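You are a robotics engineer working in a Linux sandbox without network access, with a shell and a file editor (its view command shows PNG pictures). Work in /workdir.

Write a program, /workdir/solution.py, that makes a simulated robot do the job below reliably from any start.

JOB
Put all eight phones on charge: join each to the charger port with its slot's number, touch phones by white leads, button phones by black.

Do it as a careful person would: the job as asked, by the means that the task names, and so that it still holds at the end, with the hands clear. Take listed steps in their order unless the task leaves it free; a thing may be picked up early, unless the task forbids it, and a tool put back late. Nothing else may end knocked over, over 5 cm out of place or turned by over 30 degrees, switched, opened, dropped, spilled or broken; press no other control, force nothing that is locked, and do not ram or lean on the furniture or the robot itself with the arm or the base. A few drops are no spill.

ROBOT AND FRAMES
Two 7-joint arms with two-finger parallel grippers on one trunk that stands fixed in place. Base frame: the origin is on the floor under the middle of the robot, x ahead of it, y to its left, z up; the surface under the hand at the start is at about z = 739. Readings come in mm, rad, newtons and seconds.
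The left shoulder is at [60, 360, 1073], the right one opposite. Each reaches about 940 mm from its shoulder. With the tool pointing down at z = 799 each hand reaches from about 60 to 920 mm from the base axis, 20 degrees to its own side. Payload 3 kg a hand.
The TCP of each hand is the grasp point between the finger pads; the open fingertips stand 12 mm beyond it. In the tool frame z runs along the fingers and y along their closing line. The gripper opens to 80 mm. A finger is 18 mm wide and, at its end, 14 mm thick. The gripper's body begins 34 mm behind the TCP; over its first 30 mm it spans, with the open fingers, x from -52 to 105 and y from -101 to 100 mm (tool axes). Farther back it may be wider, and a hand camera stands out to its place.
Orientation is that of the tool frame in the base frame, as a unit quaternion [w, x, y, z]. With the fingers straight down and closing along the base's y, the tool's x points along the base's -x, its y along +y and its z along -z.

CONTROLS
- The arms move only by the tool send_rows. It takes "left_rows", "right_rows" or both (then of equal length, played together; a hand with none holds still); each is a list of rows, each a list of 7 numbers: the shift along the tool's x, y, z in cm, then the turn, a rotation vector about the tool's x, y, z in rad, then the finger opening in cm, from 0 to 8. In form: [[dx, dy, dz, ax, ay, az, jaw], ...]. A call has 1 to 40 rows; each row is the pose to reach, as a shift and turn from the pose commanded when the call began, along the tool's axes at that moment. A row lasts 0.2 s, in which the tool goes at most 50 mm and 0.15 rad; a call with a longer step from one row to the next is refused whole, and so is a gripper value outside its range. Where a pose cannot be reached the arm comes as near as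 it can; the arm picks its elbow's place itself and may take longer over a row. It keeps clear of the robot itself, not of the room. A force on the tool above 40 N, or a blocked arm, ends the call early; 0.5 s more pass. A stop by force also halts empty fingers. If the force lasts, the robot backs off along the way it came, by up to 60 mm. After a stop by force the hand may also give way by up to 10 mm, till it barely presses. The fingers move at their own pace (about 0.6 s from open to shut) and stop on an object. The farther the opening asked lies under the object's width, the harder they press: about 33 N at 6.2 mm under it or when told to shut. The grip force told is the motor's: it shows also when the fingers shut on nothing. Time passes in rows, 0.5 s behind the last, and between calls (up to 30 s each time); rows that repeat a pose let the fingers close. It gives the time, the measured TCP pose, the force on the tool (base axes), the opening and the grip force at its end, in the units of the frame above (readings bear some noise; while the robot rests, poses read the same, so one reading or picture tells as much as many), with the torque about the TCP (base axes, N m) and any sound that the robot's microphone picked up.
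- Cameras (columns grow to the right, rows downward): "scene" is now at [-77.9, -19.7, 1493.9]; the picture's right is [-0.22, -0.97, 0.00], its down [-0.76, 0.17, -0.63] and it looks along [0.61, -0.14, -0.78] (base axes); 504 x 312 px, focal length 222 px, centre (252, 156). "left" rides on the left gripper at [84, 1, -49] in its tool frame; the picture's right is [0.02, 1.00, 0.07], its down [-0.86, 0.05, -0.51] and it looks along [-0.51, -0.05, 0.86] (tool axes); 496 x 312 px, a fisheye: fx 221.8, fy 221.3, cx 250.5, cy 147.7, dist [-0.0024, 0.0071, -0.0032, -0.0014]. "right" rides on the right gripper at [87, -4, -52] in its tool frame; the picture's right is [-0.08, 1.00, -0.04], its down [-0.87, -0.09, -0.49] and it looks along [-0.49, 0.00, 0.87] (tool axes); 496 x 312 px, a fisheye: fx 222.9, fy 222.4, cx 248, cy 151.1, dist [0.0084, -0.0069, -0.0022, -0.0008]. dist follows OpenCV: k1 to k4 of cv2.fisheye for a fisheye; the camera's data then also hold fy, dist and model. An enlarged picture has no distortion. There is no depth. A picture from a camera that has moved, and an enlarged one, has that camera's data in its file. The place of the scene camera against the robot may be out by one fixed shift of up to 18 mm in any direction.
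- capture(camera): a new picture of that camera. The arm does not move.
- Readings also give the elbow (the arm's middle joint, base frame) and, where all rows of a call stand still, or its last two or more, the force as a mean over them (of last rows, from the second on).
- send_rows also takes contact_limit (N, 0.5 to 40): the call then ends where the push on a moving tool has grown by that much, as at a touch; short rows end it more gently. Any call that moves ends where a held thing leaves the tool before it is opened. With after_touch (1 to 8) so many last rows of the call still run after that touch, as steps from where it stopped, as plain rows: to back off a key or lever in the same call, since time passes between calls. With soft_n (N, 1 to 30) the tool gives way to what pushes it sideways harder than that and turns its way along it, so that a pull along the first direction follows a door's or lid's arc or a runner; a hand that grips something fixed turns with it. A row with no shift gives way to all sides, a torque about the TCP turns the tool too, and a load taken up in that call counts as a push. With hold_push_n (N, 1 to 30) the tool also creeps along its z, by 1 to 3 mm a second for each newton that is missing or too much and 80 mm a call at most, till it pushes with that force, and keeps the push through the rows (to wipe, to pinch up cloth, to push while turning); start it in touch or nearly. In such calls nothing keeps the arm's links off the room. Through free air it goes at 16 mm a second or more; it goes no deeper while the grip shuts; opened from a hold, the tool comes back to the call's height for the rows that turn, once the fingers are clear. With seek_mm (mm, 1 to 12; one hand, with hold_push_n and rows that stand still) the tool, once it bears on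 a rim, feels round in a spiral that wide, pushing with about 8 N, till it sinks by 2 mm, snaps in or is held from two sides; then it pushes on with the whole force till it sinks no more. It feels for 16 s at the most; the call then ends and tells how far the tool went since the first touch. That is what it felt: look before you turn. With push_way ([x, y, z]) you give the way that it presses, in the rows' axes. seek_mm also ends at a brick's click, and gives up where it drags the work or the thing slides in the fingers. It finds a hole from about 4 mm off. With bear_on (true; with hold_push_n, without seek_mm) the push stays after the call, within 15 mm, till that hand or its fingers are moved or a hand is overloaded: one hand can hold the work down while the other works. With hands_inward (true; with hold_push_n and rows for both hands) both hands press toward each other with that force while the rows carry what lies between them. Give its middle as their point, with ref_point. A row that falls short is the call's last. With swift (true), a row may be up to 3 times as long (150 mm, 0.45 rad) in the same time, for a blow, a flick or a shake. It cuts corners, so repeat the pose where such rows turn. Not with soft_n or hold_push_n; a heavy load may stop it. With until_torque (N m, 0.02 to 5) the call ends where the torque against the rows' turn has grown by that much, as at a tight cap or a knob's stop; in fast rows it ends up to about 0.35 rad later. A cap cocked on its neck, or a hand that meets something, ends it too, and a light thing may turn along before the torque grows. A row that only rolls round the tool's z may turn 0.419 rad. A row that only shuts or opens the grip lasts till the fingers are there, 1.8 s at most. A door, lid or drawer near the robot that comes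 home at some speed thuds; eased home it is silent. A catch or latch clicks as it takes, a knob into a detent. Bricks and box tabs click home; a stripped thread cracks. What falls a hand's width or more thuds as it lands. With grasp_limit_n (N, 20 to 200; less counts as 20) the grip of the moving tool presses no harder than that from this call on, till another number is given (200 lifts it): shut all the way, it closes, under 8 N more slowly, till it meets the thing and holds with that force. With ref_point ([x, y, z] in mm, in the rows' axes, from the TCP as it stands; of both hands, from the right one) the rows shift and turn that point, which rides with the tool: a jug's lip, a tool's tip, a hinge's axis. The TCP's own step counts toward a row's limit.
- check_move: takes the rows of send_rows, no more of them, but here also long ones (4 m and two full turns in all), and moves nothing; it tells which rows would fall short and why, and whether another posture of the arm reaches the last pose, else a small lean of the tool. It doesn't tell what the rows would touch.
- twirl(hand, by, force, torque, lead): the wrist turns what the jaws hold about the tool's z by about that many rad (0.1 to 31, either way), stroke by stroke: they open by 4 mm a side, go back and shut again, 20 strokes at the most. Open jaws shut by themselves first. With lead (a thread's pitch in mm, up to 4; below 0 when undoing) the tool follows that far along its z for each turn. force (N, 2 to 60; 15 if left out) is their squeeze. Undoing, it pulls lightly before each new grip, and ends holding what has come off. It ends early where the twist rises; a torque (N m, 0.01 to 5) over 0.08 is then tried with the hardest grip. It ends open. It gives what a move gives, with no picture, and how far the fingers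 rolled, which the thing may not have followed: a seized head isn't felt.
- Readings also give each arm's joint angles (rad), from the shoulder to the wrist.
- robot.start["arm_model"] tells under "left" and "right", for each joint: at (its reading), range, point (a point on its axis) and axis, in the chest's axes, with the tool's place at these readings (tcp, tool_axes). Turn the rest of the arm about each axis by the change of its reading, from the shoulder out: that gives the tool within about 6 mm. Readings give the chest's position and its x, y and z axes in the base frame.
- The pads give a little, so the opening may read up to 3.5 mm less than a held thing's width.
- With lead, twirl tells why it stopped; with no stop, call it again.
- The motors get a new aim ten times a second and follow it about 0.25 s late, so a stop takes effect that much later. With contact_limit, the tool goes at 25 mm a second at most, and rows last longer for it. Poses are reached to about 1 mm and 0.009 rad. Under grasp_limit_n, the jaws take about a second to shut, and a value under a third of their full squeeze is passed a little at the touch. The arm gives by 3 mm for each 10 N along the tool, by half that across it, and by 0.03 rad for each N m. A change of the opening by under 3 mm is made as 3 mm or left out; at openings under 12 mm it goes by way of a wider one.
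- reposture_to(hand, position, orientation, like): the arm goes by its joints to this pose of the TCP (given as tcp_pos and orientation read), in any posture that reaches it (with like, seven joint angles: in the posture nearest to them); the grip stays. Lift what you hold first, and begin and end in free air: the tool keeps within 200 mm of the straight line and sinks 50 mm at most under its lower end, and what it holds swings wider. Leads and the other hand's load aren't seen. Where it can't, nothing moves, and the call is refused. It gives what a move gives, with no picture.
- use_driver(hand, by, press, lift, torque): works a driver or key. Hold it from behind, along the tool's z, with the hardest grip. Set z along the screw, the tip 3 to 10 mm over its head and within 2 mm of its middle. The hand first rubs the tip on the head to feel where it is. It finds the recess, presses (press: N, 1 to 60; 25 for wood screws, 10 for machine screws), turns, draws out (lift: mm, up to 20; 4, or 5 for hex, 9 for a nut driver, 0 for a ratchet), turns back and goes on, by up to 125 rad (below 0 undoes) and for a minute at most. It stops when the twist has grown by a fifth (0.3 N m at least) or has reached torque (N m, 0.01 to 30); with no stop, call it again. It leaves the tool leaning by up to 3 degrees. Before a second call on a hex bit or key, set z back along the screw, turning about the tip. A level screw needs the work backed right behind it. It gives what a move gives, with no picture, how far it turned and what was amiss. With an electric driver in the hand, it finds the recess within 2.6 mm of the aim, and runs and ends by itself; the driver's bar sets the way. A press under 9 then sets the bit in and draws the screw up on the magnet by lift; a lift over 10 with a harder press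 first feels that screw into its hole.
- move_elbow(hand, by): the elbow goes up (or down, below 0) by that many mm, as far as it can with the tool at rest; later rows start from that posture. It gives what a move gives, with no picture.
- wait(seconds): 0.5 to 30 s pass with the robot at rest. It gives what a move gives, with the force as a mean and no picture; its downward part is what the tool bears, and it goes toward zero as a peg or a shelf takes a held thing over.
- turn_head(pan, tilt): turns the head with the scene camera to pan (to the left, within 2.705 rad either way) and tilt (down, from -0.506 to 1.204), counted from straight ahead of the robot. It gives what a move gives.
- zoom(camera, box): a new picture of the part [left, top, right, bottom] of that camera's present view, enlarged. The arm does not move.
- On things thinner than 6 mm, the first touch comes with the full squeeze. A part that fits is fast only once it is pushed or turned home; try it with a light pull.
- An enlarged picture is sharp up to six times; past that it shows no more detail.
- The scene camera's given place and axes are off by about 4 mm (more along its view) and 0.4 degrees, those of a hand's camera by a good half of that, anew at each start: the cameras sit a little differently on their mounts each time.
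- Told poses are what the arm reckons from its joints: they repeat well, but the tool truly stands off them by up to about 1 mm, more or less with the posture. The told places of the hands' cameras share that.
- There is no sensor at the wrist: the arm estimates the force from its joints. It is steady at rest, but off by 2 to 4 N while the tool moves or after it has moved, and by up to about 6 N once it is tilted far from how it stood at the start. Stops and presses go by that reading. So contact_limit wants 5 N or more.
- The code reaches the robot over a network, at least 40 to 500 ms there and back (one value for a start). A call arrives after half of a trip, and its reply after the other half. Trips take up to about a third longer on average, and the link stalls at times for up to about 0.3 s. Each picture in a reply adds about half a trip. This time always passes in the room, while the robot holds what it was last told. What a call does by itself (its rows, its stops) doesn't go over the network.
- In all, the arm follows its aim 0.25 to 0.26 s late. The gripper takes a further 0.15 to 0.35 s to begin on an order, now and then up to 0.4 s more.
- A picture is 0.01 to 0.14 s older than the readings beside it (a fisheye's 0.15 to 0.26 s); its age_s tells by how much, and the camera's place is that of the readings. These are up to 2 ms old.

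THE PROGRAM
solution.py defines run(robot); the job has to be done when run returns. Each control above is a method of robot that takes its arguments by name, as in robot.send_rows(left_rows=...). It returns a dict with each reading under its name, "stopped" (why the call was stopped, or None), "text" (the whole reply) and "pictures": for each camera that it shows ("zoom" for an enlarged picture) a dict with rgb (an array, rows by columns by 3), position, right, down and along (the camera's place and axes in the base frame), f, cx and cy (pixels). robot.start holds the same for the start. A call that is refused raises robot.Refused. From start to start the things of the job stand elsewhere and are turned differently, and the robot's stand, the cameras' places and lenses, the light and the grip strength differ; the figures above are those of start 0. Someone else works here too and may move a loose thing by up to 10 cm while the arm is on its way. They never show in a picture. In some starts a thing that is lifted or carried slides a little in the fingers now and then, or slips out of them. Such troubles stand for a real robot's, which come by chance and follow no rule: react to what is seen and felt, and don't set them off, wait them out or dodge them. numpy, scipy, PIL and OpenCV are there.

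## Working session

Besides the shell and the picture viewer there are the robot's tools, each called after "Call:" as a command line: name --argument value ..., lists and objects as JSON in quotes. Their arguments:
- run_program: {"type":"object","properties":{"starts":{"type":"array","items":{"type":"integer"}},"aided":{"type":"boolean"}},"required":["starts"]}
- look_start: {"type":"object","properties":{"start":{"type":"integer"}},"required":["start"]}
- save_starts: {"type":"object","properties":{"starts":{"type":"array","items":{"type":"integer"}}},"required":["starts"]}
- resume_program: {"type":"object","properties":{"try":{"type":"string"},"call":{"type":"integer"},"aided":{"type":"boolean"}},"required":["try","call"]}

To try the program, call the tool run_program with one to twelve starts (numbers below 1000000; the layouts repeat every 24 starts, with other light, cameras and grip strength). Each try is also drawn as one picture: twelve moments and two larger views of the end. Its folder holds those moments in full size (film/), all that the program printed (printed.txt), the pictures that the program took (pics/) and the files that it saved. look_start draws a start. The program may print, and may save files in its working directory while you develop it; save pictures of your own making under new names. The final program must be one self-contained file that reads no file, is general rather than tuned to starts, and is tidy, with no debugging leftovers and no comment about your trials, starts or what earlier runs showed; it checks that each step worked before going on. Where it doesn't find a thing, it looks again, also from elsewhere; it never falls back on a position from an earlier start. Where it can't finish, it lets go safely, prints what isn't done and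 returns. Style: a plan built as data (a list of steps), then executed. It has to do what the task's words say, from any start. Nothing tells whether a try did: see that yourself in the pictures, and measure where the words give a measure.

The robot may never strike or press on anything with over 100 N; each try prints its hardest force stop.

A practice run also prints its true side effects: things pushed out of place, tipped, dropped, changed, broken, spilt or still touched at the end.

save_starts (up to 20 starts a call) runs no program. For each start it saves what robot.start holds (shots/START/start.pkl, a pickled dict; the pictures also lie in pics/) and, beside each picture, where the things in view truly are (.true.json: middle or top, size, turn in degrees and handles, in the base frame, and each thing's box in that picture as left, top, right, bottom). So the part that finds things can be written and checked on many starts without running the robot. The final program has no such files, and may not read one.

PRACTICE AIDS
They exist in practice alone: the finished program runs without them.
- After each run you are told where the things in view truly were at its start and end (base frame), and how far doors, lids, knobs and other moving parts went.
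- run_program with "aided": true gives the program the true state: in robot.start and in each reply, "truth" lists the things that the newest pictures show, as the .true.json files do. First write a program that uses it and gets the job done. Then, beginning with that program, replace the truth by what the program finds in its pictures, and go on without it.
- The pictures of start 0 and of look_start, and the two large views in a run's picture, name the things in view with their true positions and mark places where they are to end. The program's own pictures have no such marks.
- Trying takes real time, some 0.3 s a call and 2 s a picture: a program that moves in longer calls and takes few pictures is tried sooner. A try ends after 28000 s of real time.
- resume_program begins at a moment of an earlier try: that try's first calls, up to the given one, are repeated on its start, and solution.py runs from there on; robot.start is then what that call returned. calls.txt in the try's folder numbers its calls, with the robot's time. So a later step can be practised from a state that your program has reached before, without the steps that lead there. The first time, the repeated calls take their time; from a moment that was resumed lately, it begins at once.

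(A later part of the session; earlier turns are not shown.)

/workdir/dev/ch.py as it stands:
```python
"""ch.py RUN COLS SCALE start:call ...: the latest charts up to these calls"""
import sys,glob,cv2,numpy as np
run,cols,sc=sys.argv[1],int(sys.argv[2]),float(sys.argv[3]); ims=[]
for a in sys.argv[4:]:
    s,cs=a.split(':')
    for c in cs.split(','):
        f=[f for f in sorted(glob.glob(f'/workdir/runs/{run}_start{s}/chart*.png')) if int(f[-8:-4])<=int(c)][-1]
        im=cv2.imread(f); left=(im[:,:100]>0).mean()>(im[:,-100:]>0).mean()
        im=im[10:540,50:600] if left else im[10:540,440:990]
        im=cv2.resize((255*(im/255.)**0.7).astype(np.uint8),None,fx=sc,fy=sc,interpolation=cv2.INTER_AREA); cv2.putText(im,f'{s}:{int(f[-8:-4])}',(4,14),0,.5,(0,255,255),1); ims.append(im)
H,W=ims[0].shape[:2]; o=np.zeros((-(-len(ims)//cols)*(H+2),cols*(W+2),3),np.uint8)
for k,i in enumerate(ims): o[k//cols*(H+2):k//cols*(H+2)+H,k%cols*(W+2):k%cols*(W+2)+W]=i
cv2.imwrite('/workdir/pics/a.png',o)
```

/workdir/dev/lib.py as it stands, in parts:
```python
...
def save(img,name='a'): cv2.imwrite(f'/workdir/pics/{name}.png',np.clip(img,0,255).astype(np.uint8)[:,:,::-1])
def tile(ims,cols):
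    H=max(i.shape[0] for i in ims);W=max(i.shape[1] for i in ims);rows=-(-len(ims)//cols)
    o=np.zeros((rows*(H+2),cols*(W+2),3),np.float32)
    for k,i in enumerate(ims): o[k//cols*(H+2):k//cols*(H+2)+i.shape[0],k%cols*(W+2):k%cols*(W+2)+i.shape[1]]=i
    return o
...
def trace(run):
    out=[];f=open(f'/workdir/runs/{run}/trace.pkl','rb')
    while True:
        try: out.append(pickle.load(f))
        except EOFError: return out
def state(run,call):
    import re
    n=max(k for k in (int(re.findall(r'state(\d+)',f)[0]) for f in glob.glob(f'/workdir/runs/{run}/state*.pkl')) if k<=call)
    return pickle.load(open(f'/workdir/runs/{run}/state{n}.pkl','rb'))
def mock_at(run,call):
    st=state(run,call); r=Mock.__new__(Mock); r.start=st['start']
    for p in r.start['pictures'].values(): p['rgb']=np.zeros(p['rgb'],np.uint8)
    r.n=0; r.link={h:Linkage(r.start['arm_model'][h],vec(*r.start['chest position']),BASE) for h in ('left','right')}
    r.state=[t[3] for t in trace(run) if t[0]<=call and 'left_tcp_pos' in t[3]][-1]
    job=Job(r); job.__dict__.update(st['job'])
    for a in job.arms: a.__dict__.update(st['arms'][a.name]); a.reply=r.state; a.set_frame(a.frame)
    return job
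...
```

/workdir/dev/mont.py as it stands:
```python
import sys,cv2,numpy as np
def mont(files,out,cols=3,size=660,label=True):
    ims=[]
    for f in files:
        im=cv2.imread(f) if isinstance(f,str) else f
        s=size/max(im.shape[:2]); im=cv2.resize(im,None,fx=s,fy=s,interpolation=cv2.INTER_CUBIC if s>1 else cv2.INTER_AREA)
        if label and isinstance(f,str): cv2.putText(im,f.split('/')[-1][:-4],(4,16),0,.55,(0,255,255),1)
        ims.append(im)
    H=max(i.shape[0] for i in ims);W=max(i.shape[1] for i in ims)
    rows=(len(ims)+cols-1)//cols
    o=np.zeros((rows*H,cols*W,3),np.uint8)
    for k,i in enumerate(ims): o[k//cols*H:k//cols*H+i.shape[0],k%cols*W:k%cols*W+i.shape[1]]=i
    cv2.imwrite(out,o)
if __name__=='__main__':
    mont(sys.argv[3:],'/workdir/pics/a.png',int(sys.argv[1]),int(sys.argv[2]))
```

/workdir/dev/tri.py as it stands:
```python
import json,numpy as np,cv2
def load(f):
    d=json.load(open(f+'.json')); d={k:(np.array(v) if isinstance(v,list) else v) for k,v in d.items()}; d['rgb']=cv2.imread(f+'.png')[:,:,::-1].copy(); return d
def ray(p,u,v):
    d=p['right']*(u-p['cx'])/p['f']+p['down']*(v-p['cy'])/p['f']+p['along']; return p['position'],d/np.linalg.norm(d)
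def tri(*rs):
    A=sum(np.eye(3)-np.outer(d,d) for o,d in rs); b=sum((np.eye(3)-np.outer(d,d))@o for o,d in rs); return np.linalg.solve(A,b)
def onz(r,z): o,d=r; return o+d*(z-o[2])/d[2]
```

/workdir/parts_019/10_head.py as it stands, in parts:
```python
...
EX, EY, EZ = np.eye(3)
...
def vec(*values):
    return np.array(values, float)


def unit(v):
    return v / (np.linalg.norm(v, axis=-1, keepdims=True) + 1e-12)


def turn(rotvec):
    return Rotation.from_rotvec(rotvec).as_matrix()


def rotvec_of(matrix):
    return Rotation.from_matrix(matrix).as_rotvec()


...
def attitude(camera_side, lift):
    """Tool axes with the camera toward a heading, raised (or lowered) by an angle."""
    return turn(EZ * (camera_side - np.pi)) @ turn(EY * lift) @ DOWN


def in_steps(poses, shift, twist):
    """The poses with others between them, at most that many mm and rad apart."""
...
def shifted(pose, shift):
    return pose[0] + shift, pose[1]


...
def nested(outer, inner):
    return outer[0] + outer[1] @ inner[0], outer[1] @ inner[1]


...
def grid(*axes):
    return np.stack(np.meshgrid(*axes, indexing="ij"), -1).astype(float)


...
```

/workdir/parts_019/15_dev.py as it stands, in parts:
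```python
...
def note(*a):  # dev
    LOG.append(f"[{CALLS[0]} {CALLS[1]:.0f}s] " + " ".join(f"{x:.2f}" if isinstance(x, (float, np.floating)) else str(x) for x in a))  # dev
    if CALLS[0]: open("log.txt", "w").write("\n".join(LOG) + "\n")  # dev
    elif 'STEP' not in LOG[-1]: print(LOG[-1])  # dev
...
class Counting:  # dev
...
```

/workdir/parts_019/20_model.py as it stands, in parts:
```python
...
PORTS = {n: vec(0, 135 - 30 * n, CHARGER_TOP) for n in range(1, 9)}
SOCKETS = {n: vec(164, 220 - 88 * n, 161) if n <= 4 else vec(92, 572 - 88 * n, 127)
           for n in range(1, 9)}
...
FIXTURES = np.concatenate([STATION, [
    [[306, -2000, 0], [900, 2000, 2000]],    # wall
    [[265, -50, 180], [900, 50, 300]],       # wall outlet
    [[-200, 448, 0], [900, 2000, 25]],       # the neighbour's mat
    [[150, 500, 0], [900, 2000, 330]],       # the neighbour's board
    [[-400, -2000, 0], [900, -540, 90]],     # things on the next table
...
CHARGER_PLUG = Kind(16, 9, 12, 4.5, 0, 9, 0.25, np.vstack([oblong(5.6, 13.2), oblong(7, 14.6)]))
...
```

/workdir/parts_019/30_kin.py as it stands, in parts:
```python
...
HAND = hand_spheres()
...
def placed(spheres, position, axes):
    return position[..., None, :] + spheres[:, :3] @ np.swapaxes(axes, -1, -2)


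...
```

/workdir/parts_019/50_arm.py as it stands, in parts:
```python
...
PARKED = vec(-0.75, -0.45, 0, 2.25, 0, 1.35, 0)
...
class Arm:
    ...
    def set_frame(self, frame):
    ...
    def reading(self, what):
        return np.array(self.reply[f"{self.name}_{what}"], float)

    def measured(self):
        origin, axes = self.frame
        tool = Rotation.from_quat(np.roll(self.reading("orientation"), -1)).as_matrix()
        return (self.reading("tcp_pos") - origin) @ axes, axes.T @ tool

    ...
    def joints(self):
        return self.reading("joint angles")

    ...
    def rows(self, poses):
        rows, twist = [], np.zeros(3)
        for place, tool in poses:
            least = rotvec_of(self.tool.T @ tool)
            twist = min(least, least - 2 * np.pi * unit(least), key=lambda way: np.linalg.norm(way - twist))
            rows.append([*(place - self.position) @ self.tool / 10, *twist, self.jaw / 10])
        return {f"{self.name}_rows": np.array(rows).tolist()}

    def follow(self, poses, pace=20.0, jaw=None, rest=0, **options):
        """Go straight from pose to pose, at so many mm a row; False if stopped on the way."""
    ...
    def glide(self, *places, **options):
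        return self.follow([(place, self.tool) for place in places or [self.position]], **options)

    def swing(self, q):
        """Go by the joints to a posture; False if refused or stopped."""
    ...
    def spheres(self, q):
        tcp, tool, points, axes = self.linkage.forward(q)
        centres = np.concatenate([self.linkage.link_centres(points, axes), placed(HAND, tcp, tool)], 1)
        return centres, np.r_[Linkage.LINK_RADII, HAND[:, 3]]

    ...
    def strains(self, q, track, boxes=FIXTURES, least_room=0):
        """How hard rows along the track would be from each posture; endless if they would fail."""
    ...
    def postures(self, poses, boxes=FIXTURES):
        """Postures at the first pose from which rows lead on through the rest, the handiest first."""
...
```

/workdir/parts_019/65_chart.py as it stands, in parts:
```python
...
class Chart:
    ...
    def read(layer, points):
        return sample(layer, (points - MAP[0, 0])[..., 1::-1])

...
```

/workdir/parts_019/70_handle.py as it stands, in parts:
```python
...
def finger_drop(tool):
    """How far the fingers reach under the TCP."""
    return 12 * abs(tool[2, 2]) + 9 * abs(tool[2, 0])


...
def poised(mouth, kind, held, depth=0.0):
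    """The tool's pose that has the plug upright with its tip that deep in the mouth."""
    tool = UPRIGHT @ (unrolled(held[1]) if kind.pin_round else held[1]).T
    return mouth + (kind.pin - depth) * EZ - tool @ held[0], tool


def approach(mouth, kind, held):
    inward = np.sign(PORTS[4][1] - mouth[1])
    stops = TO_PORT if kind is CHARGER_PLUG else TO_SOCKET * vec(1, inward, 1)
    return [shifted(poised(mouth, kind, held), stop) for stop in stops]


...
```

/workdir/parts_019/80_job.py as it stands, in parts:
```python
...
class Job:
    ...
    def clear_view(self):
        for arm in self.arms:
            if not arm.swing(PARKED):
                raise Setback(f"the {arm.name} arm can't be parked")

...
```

View /workdir/runs/018_start3/film.png

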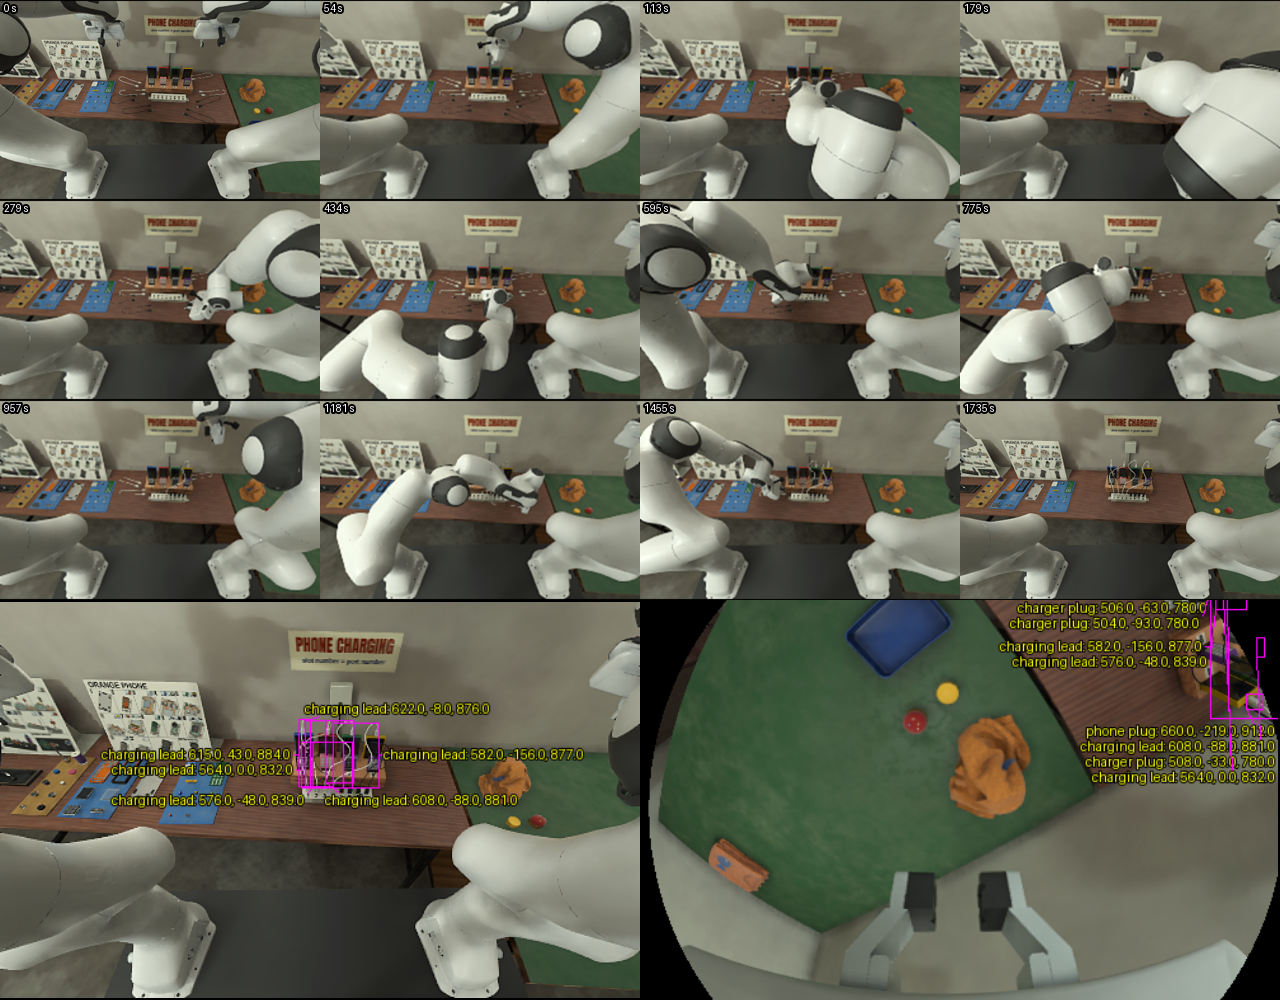

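```bash
cd /workdir && python dev/ch.py 019 4 0.62 0:50 1:50 2:50 4:50 5:50 6:50 7:50 8:50 10:50 11:50 12:50 13:50
```

```text
(no output)
```

View /workdir/pics/a.png

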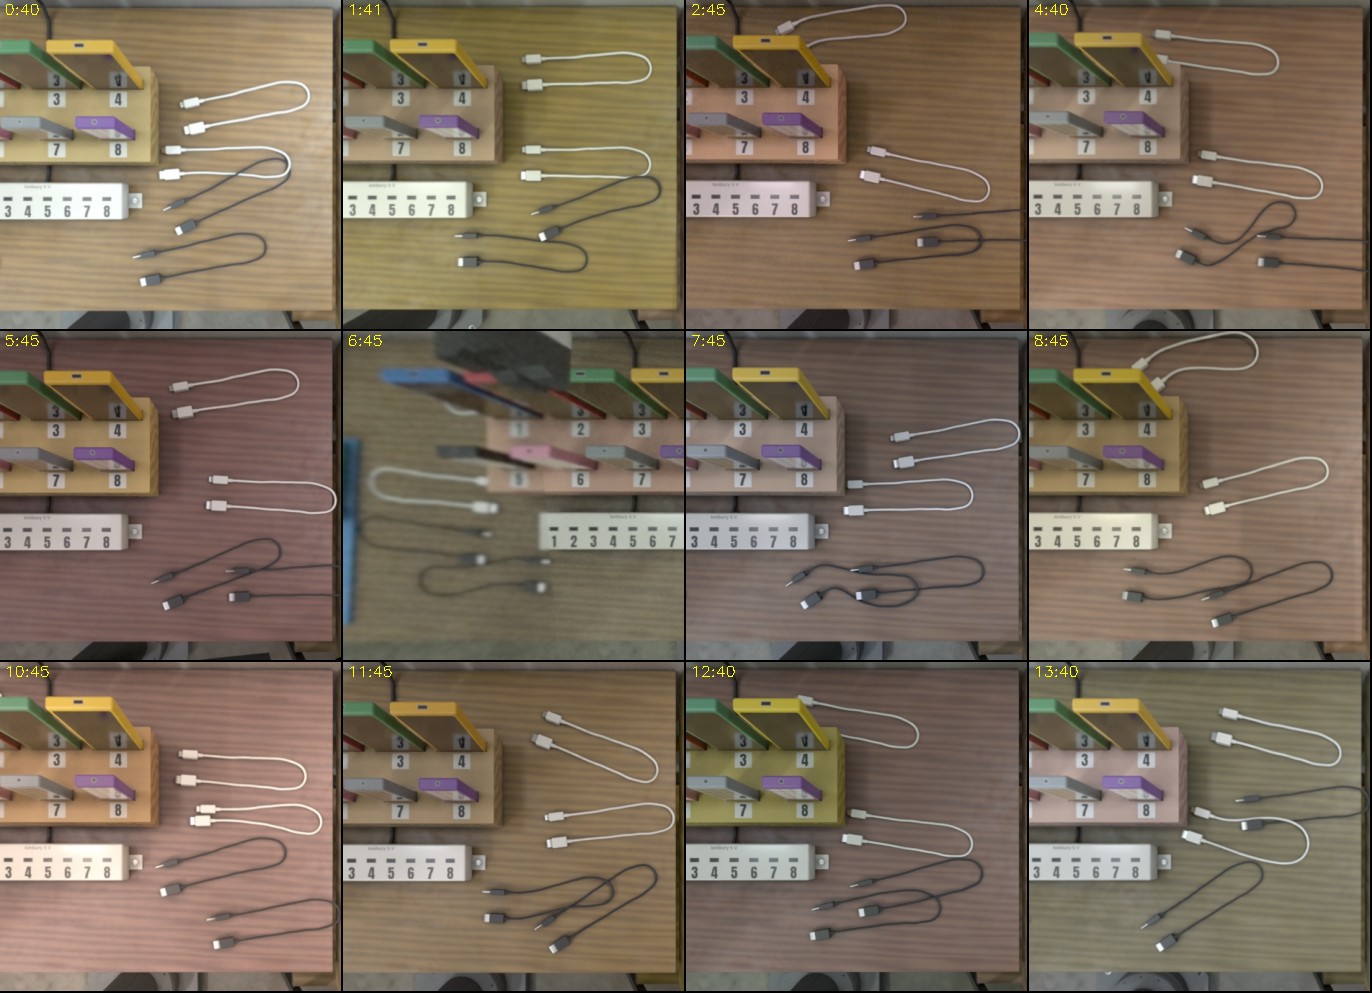

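```bash
cd /workdir && cat dev/mk.py dev/sub.py dev/lg.py; cat > dev/x_close.py <<'EOF'
def run(robot):
    robot = Counting(robot)
    job = Job(robot)
    L, R = job.arms
    job.clear_view()
    NONE = np.array([[[5000,0,0],[5001,1,1]]], float)
    def worker_in_plug(theta, roll, back=25):
        c, s = np.cos(theta), np.sin(theta)
        return vec(-back, 0, 0), turn(EX * roll) @ np.column_stack([(s, 0, -c), EY, (c, 0, s)])
    def helper_in_plug(lam, flip):
        tool = attitude(flip, lam if flip else -lam)
        corner = -6 + 3 * lam
        x = corner + 9 * np.cos(lam) + 12 * np.sin(lam) - (0 if lam < .3 else 18 * np.cos(lam) - 3.5 / np.tan(lam))
        return vec(x, 0, finger_drop(tool) - 3), tool
    for theta, roll, lam, flip in [(0.7, 0, 0, 0), (0.7, 0, 0, np.pi), (0.7, np.pi/2, 0.4, 0), (0.7, -np.pi/2, 0, 0), (0.35, 0, 0, 0)]:
        w, h = worker_in_plug(theta, roll), helper_in_plug(lam, flip)
        mid, across = unit(w[1][:, 2] + h[1][:, 2]), unit(h[1][:, 2] - w[1][:, 2])
        P = np.column_stack([unit(vec(1, 0, -1)), EY, np.cross(unit(vec(1, 0, -1)), EY)]) @ np.array([mid, across, np.cross(mid, across)])
        plug = vec(420, -30, 990), P
        W, H = nested(plug, w), nested(plug, h)
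        pre = shifted(W, -70 * W[1][:, 2] + 30 * EY)
        for a in (L, R): a.body = a.body[:23]
        qr, ql = R.postures([H], NONE), L.postures([pre, W], NONE)
        note("CASE", theta, roll, lam, flip, len(qr), len(ql), h[0])
        if not len(qr) or not len(ql): continue
        note(R.swing(qr[0]), R.joints); R.glide(jaw=14, rest=3)
        note(L.swing(ql[0]), L.joints); L.glide(jaw=26, rest=3)
        note(robot.check_move(**L.rows(in_steps([pre, W], 5, 1)[1:]))["text"][:400])
        ok = L.follow([W], pace=5, contact_limit=8)
        note(ok, L.measured()[0] - W[0], L.reply["stopped"], L.force)
        cl, rl = placed(HAND, *L.measured()), placed(HAND, *R.measured())
        d = np.linalg.norm(cl[:, None] - rl, axis=-1) - HAND[:, 3][:, None] - HAND[:, 3]
        note("gap", d.min(), d[16:, 16:].min())
        robot.capture(camera="left"); robot.capture(camera="right"); robot.zoom(camera="scene", box=[130, 60, 330, 200])
        L.follow([pre]); L.swing(PARKED); R.swing(PARKED)
EOF
python dev/mk.py dev/x_close.py
```

```text
"""mk.py [run call] [extra.py]: builds solution.py, with the state for a resume"""
import sys,glob,base64,re
a=sys.argv[1:]
src=''.join(open(f).read() for f in sorted(glob.glob('/workdir/parts/*.py')))
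if a and a[-1].endswith('.py'): src+='\n'+open(a.pop()).read()
if a:
    run,call=a[0],int(a[1])
    n=max(k for k in (int(re.findall(r'state(\d+)',f)[0]) for f in glob.glob(f'/workdir/runs/{run}/state*.pkl')) if k<=call)
    src=src.replace('RESUME = None',f'RESUME = ({call}, {base64.b64encode(open(f"/workdir/runs/{run}/state{n}.pkl","rb").read())!r})')
    print('state',n)
compile(src,'solution.py','exec')
open('/workdir/solution.py','w').write(src)
def sub(f,*pairs):
    s=open('/workdir/parts/'+f).read()
    for a,b in zip(pairs[::2],pairs[1::2]):
        assert s.count(a)==1,(f,a,s.count(a)); s=s.replace(a,b)
    open('/workdir/parts/'+f,'w').write(s)
def between(f,a,b,new):
    s=open('/workdir/parts/'+f).read(); assert s.count(a)==1,(a,s.count(a)); i=s.index(a); j=s.index(b,i+1) if b else len(s)
    open('/workdir/parts/'+f,'w').write(s[:i]+new+s[j:])
"""lg.py RUN START FROM TO [regex]: the log, compact"""
import sys,re
run,s,a,b=sys.argv[1:5]; pat=sys.argv[5] if sys.argv[5:] else '^(?!fit|partners|plans)'
for l in open(f'/workdir/runs/{run}_start{s}/log.txt'):
    m=re.match(r'\[(\d+) (\d+)s\] +(.*)',l)
    if m and int(a)<=int(m.group(1))<=int(b) and re.search(pat,m.group(3)):
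        x=re.sub(r'(-?\d{2,})\.\d*',lambda k:str(round(float(k.group(0)))),m.group(3)); x=re.sub(r'([1-9]\.\d)\d',r'\1',x)
        print(m.group(1),re.sub(r' +',' ',x).replace('[ ','[').replace(' ]',']')[:200])
```

Call:
run_program --starts '[3]'

```text
start 3: the program ran to its end; ended at 169 s after 62 calls; force stops 0; side effects: none; picture: runs/020_start3/film.png
truly, at the start (base frame, mm): charging lead middle [568.0, 219.0, 740.0]; charger plug middle [548.0, 110.0, 742.0], turned -179.0 degrees; phone plug middle [590.0, 112.0, 742.0], turned -179.0 degrees; charging lead middle [700.0, 258.0, 740.0]; charger plug middle [633.0, 169.0, 742.0], turned 154.0 degrees; phone plug middle [672.0, 152.0, 742.0], turned 154.0 degrees; charging lead middle [560.0, -445.0, 740.0]; charger plug middle [533.0, -343.0, 742.0], turned 2.0 degrees; phone plug middle [569.0, -333.0, 742.0], turned 0.0 degrees; charging lead middle [755.0, -395.0, 740.0]; charger plug middle [708.0, -295.0, 742.0], turned 14.0 degrees; phone plug middle [749.0, -286.0, 742.0], turned 14.0 degrees; charging lead middle [405.0, 166.0, 740.0]; charger plug middle [399.0, 56.0, 742.0], turned -172.0 degrees; phone plug middle [441.0, 59.0, 742.0], turned -172.0 degrees; charging lead middle [508.0, 285.0, 740.0]
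truly, at the end (base frame, mm): charging lead middle [568.0, 219.0, 740.0]; charging lead middle [700.0, 258.0, 740.0]; charging lead middle [560.0, -445.0, 740.0]; charger plug middle [533.0, -343.0, 742.0], turned 2.0 degrees; phone plug middle [569.0, -333.0, 742.0], turned 0.0 degrees; charging lead middle [755.0, -395.0, 740.0]; charger plug middle [708.0, -295.0, 742.0], turned 14.0 degrees; phone plug middle [749.0, -286.0, 742.0], turned 14.0 degrees; charging lead middle [405.0, 166.0, 740.0]; charger plug middle [399.0, 56.0, 742.0], turned -172.0 degrees; phone plug middle [441.0, 59.0, 742.0], turned -172.0 degrees; charging lead middle [508.0, 285.0, 740.0]; charger plug middle [492.0, 181.0, 742.0], turned -180.0 degrees; phone plug middle [534.0, 179.0, 742.0], turned -180.0 degrees; charging lead middle [338.0, -296.0, 740.0]; charger plug middle [365.0, -189.0, 742.0], turned -25.0 degrees
```

```bash
cd /workdir && cut -c1-420 runs/020_start3/log.txt; ls runs/020_start3/pics | grep png
```

```text
[2 5s] CASE 0.70 0 0 0 20 10 [3. 0. 9.]
[3 11s] True [-0.62 -0.47  1.2   2.76  2.29  1.16 -3.24]
[5 21s] True [-1.32  1.34  1.47  2.66 -2.53  0.09  0.16]
[7 24s] every row is in reach
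[8 29s] True [ 0.53 -0.24  0.07] None [ 1.  -1.5  0. ]
[8 29s] gap 4.82 70.86
[14 43s] CASE 0.70 0 0 3.14 20 10 [3. 0. 9.]
[15 47s] True [-0.02 -0.2   0.59  2.72  2.22  0.93 -0.28]
[17 54s] True [-1.32  1.33  1.47  2.66 -2.52  0.09  0.16]
[19 56s] every row is in reach
[20 61s] True [-0.27 -0.34  0.17] None [ 1.1 -0.3 -1. ]
[20 61s] gap 4.89 45.85
[26 75s] CASE 0.70 1.57 0.40 0 18 10 [-0.14  0.   11.56]
[27 82s] True [-1.17  1.33  1.48  2.62 -2.56  0.37 -0.49]
[29 88s] True [ 0.91 -0.44 -0.23  2.82  2.37  0.44  0.88]
[31 89s] every row is in reach
[32 94s] True [ 0.09 -0.41 -0.21] None [ 0.6 -1.  -1.3]
[32 94s] gap 6.98 22.67
[38 106s] CASE 0.70 -1.57 0 0 20 10 [3. 0. 9.]
[39 111s] True [-0.41 -0.58  1.22  2.7   2.42  0.67 -2.39]
[41 116s] True [ 0.16 -0.56  0.66  2.77  2.25  0.45 -1.49]
[43 118s] every row is in reach
[44 123s] True [ 0.47  0.18 -0.25] None [-0.4  0.8 -1.9]
[44 123s] gap 9.83 9.83
[50 134s] CASE 0.35 0 0 0 17 6 [3. 0. 9.]
[51 140s] True [-1.17  1.38  1.44  2.6  -2.52  0.35  0.15]
[53 148s] True [-1.38  1.31  1.58  2.77 -2.38  0.31  0.12]
[55 149s] every row is in reach
[56 154s] True [-0.21 -0.23 -0.49] None [-0.1 -1.5 -0.8]
[56 154s] gap 5.36 51.80
000_left.png
000_right.png
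000_scene.png
013_left.png
014_right.png
015_zoom.png
030_left.png
031_right.png
032_zoom.png
046_left.png
047_right.png
048_zoom.png
061_left.png
062_right.png
063_zoom.png
077_left.png
078_right.png
079_zoom.png
```

```bash
cd /workdir && python - <<'EOF'
exec(open('dev/lib.py').read())
ims=[cv2.resize(cv2.imread(f'runs/020_start3/pics/{n}.png')[:,:,::-1],(450,290),interpolation=cv2.INTER_AREA) for n in '013_left 014_right 015_zoom 030_left 031_right 032_zoom 061_left 062_right 063_zoom'.split()]
save(tile(ims,3))
EOF
```

```text
(no output)
```

View /workdir/pics/a.png

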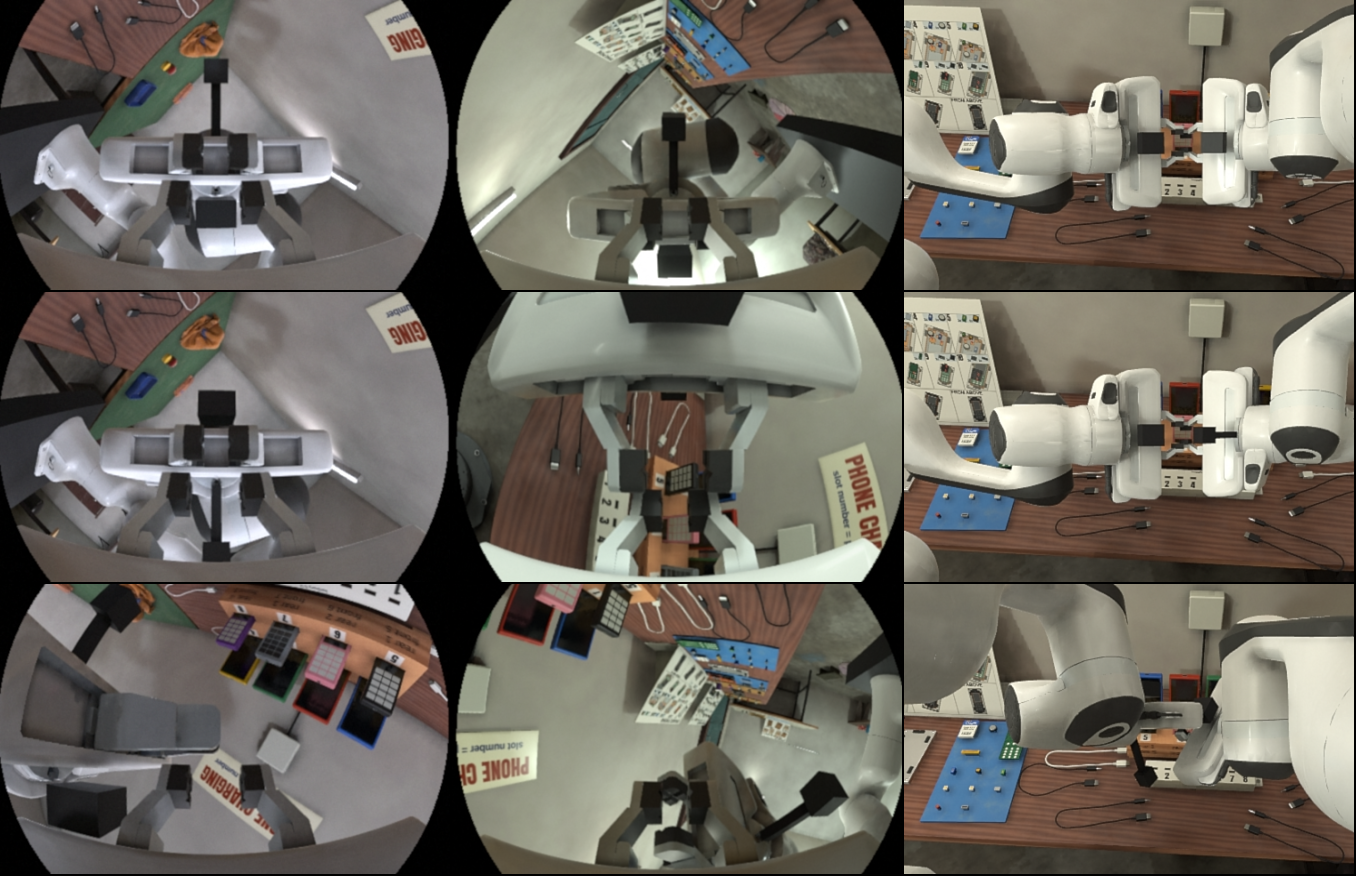

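```bash
cd /workdir && python - <<'EOF'
exec(open('dev/lib.py').read())
note=lambda *a:None
for s in (0,1,2,4,5,6,7,8,10,11,12,13):
    st=state(f'019_start{s}',60); a,b=st['arms']['left'],st['arms']['right']
    fl={'left':[],'right':[]}; cur=None
    for l in open(f'runs/019_start{s}/log.txt'):
        w=l.split()
        if len(w)>3 and w[2] in('take','move_lead'): cur=w[3]
        if len(w)>3 and w[2]=='touch' and float(w[3])<4: fl[cur].append(float(w[3]))
    print(s,a['frame'][0],np.degrees(rotvec_of(a['frame'][1])[2]).round(1),'L-R',a['frame'][0]-b['frame'][0],'floor',[(round(float(np.median(v)),1),round(float(np.median(v)+st['arms'][k]['frame'][0][2]),1)) for k,v in fl.items()])
j=mock_at('019_start5',60); print(j.arms[0].linkage.low,j.arms[0].linkage.high)
for s,c in ((5,587),(5,1027),(5,1301),(10,778),(11,1270),(13,1513),(10,765)):
    j=mock_at(f'019_start{s}',c); t=[t for t in trace(f'019_start{s}') if t[0]==c][0]
    arm=j.arms[0] if 'left_rows' in t[2] or t[2].get('hand')=='left' else j.arms[1]
    cen,rad=arm.spheres(arm.joints[None]); cen=cen[0]
    g=np.array([np.linalg.norm(np.maximum(np.maximum(lo-cen,cen-hi),0),axis=-1)-rad for lo,hi in FIXTURES]); o=np.argsort(g.min(1))[:2]
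    print(s,c,arm.name,arm.measured()[0].round(),[(int(i),int(g[i].argmin()),round(g[i].min()),cen[g[i].argmin()].round().tolist()) for i in o],arm.force,arm.reading('ft_torque'),(t[3]['stopped'] or '')[:110])
EOF
```

```text
0 [ 456.96 -216.46  739.98] -6.4 L-R [-0.14  0.59  0.41] floor [(0.8, 740.8), (0.1, 739.7)]
1 [ 450.66 -284.02  746.52] 3.3 L-R [ 0.74 -1.11 -1.56] floor [(2.3, 748.9), (0.0, 748.1)]
2 [462.01   4.29 742.8 ] 6.4 L-R [ 0.58 -0.49 -1.8 ] floor [(0.3, 743.1), (-0.8, 743.8)]
4 [ 531.   -159.75  749.24] -4.0 L-R [-0.26  0.24 -0.12] floor [(0.3, 749.5), (0.4, 749.7)]
5 [ 427.15 -155.18  739.87] -5.5 L-R [-0.02 -0.26  1.01] floor [(0.2, 740.1), (1.2, 740.1)]
6 [470.45 -76.22 748.91] -2.5 L-R [ 1.17 -0.1  -0.34] floor [(-0.2, 748.7), (-0.8, 748.5)]
7 [ 444.36 -110.02  733.66] -6.2 L-R [ 0.29  2.16 -0.67] floor [(0.4, 734.1), (-0.3, 734.0)]
8 [463.47 -41.13 745.6 ] 0.2 L-R [0.11 0.55 0.94] floor [(0.2, 745.8), (0.9, 745.6)]
10 [480.45 -52.68 737.36] 1.4 L-R [-0.33  0.02 -0.56] floor [(0.0, 737.4), (-0.3, 737.6)]
11 [532.23 -69.4  739.52] 5.9 L-R [0.46 1.18 0.14] floor [(-0.3, 739.2), (2.2, 741.6)]
12 [ 496.5  -129.29  733.36] -6.5 L-R [ 0.1  -0.93 -0.63] floor [(1.0, 734.4), (0.3, 734.3)]
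13 [ 550.99 -183.53  735.78] -3.7 L-R [-0.78  0.7   0.27] floor [(0.4, 736.2), (0.9, 736.4)]
[-2.86 -1.73 -2.86  0.1  -2.86 -0.58 -3.65] [2.86 1.73 2.86 3.04 2.86 3.12 2.08]
5 587 right [-119.  223.   23.] [(1, 29, 74, [-22.0, 208.0, 61.0]), (2, 29, 76, [-22.0, 208.0, 61.0])] [-1.45 -0.54  1.5 ] [-0.05 -0.07  0.11] stopped in row 3 (right hand): the force on the tool passed its limit at 40 N (the readings are from after the
5 1027 right [ 202. -207.   92.] [(5, 128, -5, [306.0, -303.0, 148.0]), (4, 17, 25, [179.0, -196.0, 92.0])] [-0.15  2.6  -1.  ] [-0.13  0.24 -0.08] stopped in row 2 (right hand): the force on the tool passed its limit at 40 N (the readings are from after the
5 1301 left [252. 259.  30.] [(5, 130, 15, [289.0, 253.0, 93.0]), (4, 11, 32, [118.0, 228.0, 208.0])] [ 0.15  1.52 -0.9 ] [-0.08  0.1  -0.12] stopped in row 3 (left hand): the arm was blocked (forearm on something outside); the commanded pose is now th
10 778 left [267. 264.  69.] [(5, 28, 2, [299.0, 173.0, 112.0]), (2, 139, 33, [164.0, 223.0, 84.0])] [-0.27  1.31 -0.4 ] [-0.37 -0.21  0.02] stopped in row 5 (left hand): the arm was blocked (forearm on something outside); the commanded pose is now th
11 1270 left [248. 278.  33.] [(5, 30, 8, [293.0, 194.0, 100.0]), (2, 139, 37, [152.0, 234.0, 69.0])] [-0.28  1.14 -2.5 ] [-0.07 -0.03 -0.11] stopped in row 3 (left hand): the arm was blocked (forearm on something outside); the commanded pose is now th
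13 1513 left [199. 203.  68.] [(2, 21, 8, [179.0, 189.0, 57.0]), (4, 25, 14, [183.0, 181.0, 68.0])] [-0.55  5.38  8.6 ] [ 0.11  0.47 -0.5 ] stopped in row 2 (left hand): the force on the tool passed its limit at 52 N (the readings are from after the 
10 765 left [265. 255.  30.] [(5, 130, 2, [302.0, 250.0, 95.0]), (2, 139, 27, [163.0, 224.0, 67.0])] [-0.6  -0.09  0.1 ] [-0.28 -0.01 -0.06] stopped in row 4 (left hand): the arm was blocked (forearm on something outside); the commanded pose is now th
```

```bash
cd /workdir && cat > dev/t_meet.py <<'EOF'
exec(open('dev/lib.py').read())
note=lambda *a:None
def job_of(s):
    j=mock_at(f'019_start{s}',40)
    for a in j.arms: a.set_frame(j.arms[0].frame); a.swing(PARKED)
    return j
def inv(p): return -p[0]@p[1], p[1].T
def W(theta,back=25):
    c,s=np.cos(theta),np.sin(theta); return vec(-back,0,0),np.column_stack([(s,0,-c),EY,(c,0,s)])
def best(arm,poses):
    q=arm.postures(poses)
    if not len(q): return '  -  ',None
    st=arm.strains(q,in_steps(poses,40,.25)); c=st*8+np.abs(q[:,4])+np.abs(q[:,2])*.5; i=c.argmin()
    return f'{min(9,int(st[i]*10))}/{q[i,4]:+.1f}',q[i]
if __name__=='__main__':
  for s in (1,2,5,13):
    j=job_of(s); L,R=j.arms
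    for th in (.7,.55):
        held=inv(W(th)); held=(held[0],held[1]@turn(EX*np.pi))
        print(s,th,'ports',[best(R,[*approach(m,CHARGER_PLUG,held),poised(m,CHARGER_PLUG,held,9)])[0] for m in (PORTS[8],PORTS[1],SOCKETS[8],SOCKETS[5],SOCKETS[4],SOCKETS[1])])
    w=W(.7); h0=(vec(3,0,9),attitude(0,0))
    mid,across=unit(w[1][:,2]+h0[1][:,2]),unit(w[1][:,2]-h0[1][:,2])
    for place in (vec(-120,60,230),vec(-120,130,435)):
      for tilt in (.6,.9,-.7):
        d=vec(-np.sin(tilt),0,-np.cos(tilt)); P=np.column_stack([d,EY,np.cross(d,EY)])@np.array([mid,across,np.cross(mid,across)])
        out=[best(R,[nested((place,P),w)])[0],'|']
        for roll in (0,np.pi/2,-np.pi/2):
            for flip in (0,np.pi):
                H=nested((place,P@turn(EX*roll)),(vec(3,0,9),attitude(flip,0)))
                if H[1][2,2]<0: out.append(best(L,[H])[0])
        print('  ',place[2],tilt,*out)
EOF
time python dev/t_meet.py
```

```text
1 0.7 ports ['4/+2.3', '2/+2.1', '1/+1.6', '0/+1.4', '1/+0.6', '1/+0.1']
1 0.55 ports ['2/+2.2', '1/+1.6', '2/+0.5', '1/-0.0', '0/+0.1', '0/-0.6']
   230.0 0.6 1/+1.0 | 0/+2.0 0/+2.0   -     -  
   230.0 0.9 1/+0.9 | 0/+2.0 0/+2.0   -     -  
   230.0 -0.7 9/-2.7 | 7/+2.8 7/+2.8 0/+0.1 0/+0.7
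   435.0 0.6 0/+1.1 | 0/+0.1 0/-0.7   -     -  
   435.0 0.9 0/+1.1 | 0/+1.6 0/-0.4 0/-0.0 0/-0.7
   435.0 -0.7 7/+1.4 | 0/+2.2 0/+2.2 0/+0.6 0/+0.6
2 0.7 ports ['1/+1.9', '0/+0.0', '0/+1.4', '0/-0.4', '1/-0.6', '0/-0.1']
2 0.55 ports ['1/+1.3', '0/-0.2', '0/-0.8', '0/-0.3', '0/-0.5', '0/-0.2']
   230.0 0.6 0/+1.6 | 2/+1.7 2/+1.6 3/-0.9 2/-1.4
   230.0 0.9 0/+1.5 | 1/+1.6 2/+1.6 2/-1.1 2/-1.0
   230.0 -0.7 3/+2.4 | 9/+2.5 5/+2.5 0/+0.5 0/+0.5
   435.0 0.6 0/+0.7 | 1/+1.3 3/+1.5 2/-1.1 1/-1.1
   435.0 0.9 1/+0.0 | 1/+1.3 7/-0.1 1/-0.0 1/-0.5
   435.0 -0.7 0/+2.0 | 5/-2.1 4/+2.3 0/+0.4 0/+0.4
5 0.7 ports ['5/+2.4', '2/+0.0', '1/+1.6', '0/-0.1', '0/+1.5', '0/+0.1']
5 0.55 ports ['2/+2.0', '1/+0.1', '1/+1.3', '0/+0.1', '1/-0.6', '0/-0.6']
   230.0 0.6 4/+1.5 | 0/+1.7 0/+1.7 1/+0.1 1/+0.1
   230.0 0.9 2/+1.4 | 0/+1.7 0/+1.7 0/-0.0 0/-0.1
   230.0 -0.7   -   | 3/+2.6 2/+2.5 0/+0.6 0/+0.5
   435.0 0.6 1/+1.3 | 0/+1.3 2/+1.5 1/+0.0 1/+0.0
   435.0 0.9 0/+1.5 | 0/+1.3 3/-0.2 0/-0.1 0/-0.3
   435.0 -0.7 1/+1.9 | 1/+1.8 1/+1.8 0/+0.5 0/+0.5
13 0.7 ports ['2/+2.2', '0/+1.3', '0/+1.4', '0/+0.3', '1/+0.0', '0/+0.0']
13 0.55 ports ['0/+1.8', '1/-0.4', '0/-0.6', '0/+0.1', '0/-0.2', '0/-0.2']
   230.0 0.6 0/+1.3 | 0/+0.0 0/+1.6 0/+0.1 0/-0.0
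   230.0 0.9 0/+1.3 | 0/+0.8 0/+1.5 0/-0.0 0/-1.1
   230.0 -0.7 2/-2.3 | 1/+2.4 0/+2.3 0/+0.0 0/+0.5
   435.0 0.6 0/+0.3 | 0/+0.2 1/+1.4 0/-0.1 0/-0.1
   435.0 0.9 0/+0.3 | 0/+0.3 2/-0.3 0/-0.1 0/-0.7
   435.0 -0.7 0/+1.7 | 0/+1.8 0/+1.8 0/+0.4 0/+0.5
real	0m13.570s
user	0m13.462s
sys	0m0.109s
```

```bash
cd /workdir && cat > dev/t_gap.py <<'EOF'
exec(open('dev/lib.py').read())
from scipy.spatial import cKDTree
def hand(jaw):
    B=[((-19,-102,-48),(19,102,-34)),((-26,-102,-120),(26,102,-48)),((-52,-18,-88),(-20,18,-51)),((75,-15,-81),(111,15,-45)),((20,-5,-95),(80,5,-72)),((-48,-48,-200),(48,48,-100)),((-25,-92,-165),(25,-40,-110))]
    F=[]
    for s in (1,-1):
        for (z0,z1,y0,y1) in ((-6,12,0,14),(-20,-6,3,20),(-34,-20,8,26)):
            a,b=sorted((s*(jaw/2+y0),s*(jaw/2+y1))); F.append(((-9,a,z0),(9,b,z1)))
    f=lambda L,st:np.vstack([grid(*[np.linspace(a,b,2+int((b-a)/st)) for a,b in zip(*bx)]).reshape(-1,3) for bx in L])
    return f(F,1.2),f(B,4)
for th in (.45,.55,.62,.7):
  for off in (0,-3):
    c,s=np.cos(th),np.sin(th); w=vec(-25,0,off),np.column_stack([(s,0,-c),EY,(c,0,s)])
    wf,wb=[p@w[1].T+w[0] for p in hand(21)]; tf,tb=cKDTree(wf),cKDTree(np.vstack([wf,wb])); out=[]
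    for roll,lam,flip in ((0,0,0),(0,0,1),(0,-.25,0),(0,-.25,1),(0,-.45,0),(1,0,0),(-1,0,0),(1,.15,0),(1,0,1),(1,.15,1)):
        tool=attitude(flip*np.pi,lam if flip else -lam); R=turn(EX*roll*np.pi/2)
        p=vec(2.5-5*abs(lam)-5*tool[0,2],0,finger_drop(tool)+.6-(6.2 if roll else 4))
        hf,hb=[(q@tool.T+p)@R.T for q in hand(15 if roll else 21)]
        out.append(f'{roll},{lam},{flip}: {tf.query(hf)[0].min():.0f}/{min(tb.query(hb)[0].min(),cKDTree(wb).query(hf)[0].min()):.0f}')
    print(th,off,'  '.join(out))
EOF
python dev/t_gap.py
```

```text
0.45 0 0,0,0: 4/29  0,0,1: 4/29  0,-0.25,0: 4/27  0,-0.25,1: 4/8  0,-0.45,0: 5/25  1,0,0: 6/4  -1,0,0: 6/4  1,0.15,0: 6/12  1,0,1: 6/0  1,0.15,1: 6/0
0.45 -3 0,0,0: 5/32  0,0,1: 5/32  0,-0.25,0: 5/30  0,-0.25,1: 5/11  0,-0.45,0: 6/26  1,0,0: 4/5  -1,0,0: 4/5  1,0.15,0: 4/13  1,0,1: 4/0  1,0.15,1: 4/0
0.55 0 0,0,0: 4/29  0,0,1: 4/29  0,-0.25,0: 4/26  0,-0.25,1: 4/14  0,-0.45,0: 4/24  1,0,0: 7/4  -1,0,0: 7/4  1,0.15,0: 7/11  1,0,1: 7/0  1,0.15,1: 7/0
0.55 -3 0,0,0: 4/32  0,0,1: 4/32  0,-0.25,0: 4/29  0,-0.25,1: 4/17  0,-0.45,0: 5/27  1,0,0: 5/5  -1,0,0: 5/5  1,0.15,0: 5/12  1,0,1: 5/0  1,0.15,1: 5/0
0.62 0 0,0,0: 4/29  0,0,1: 4/29  0,-0.25,0: 3/25  0,-0.25,1: 3/19  0,-0.45,0: 3/23  1,0,0: 7/4  -1,0,0: 7/4  1,0.15,0: 8/10  1,0,1: 7/1  1,0.15,1: 8/0
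0.62 -3 0,0,0: 4/32  0,0,1: 4/32  0,-0.25,0: 4/28  0,-0.25,1: 4/22  0,-0.45,0: 5/26  1,0,0: 5/4  -1,0,0: 5/4  1,0.15,0: 6/12  1,0,1: 5/0  1,0.15,1: 6/0
0.7 0 0,0,0: 4/28  0,0,1: 4/28  0,-0.25,0: 3/25  0,-0.25,1: 3/24  0,-0.45,0: 3/22  1,0,0: 7/4  -1,0,0: 7/4  1,0.15,0: 7/10  1,0,1: 7/1  1,0.15,1: 7/0
0.7 -3 0,0,0: 4/31  0,0,1: 4/31  0,-0.25,0: 4/28  0,-0.25,1: 4/27  0,-0.45,0: 4/25  1,0,0: 6/4  -1,0,0: 6/4  1,0.15,0: 7/12  1,0,1: 6/2  1,0.15,1: 7/1
```

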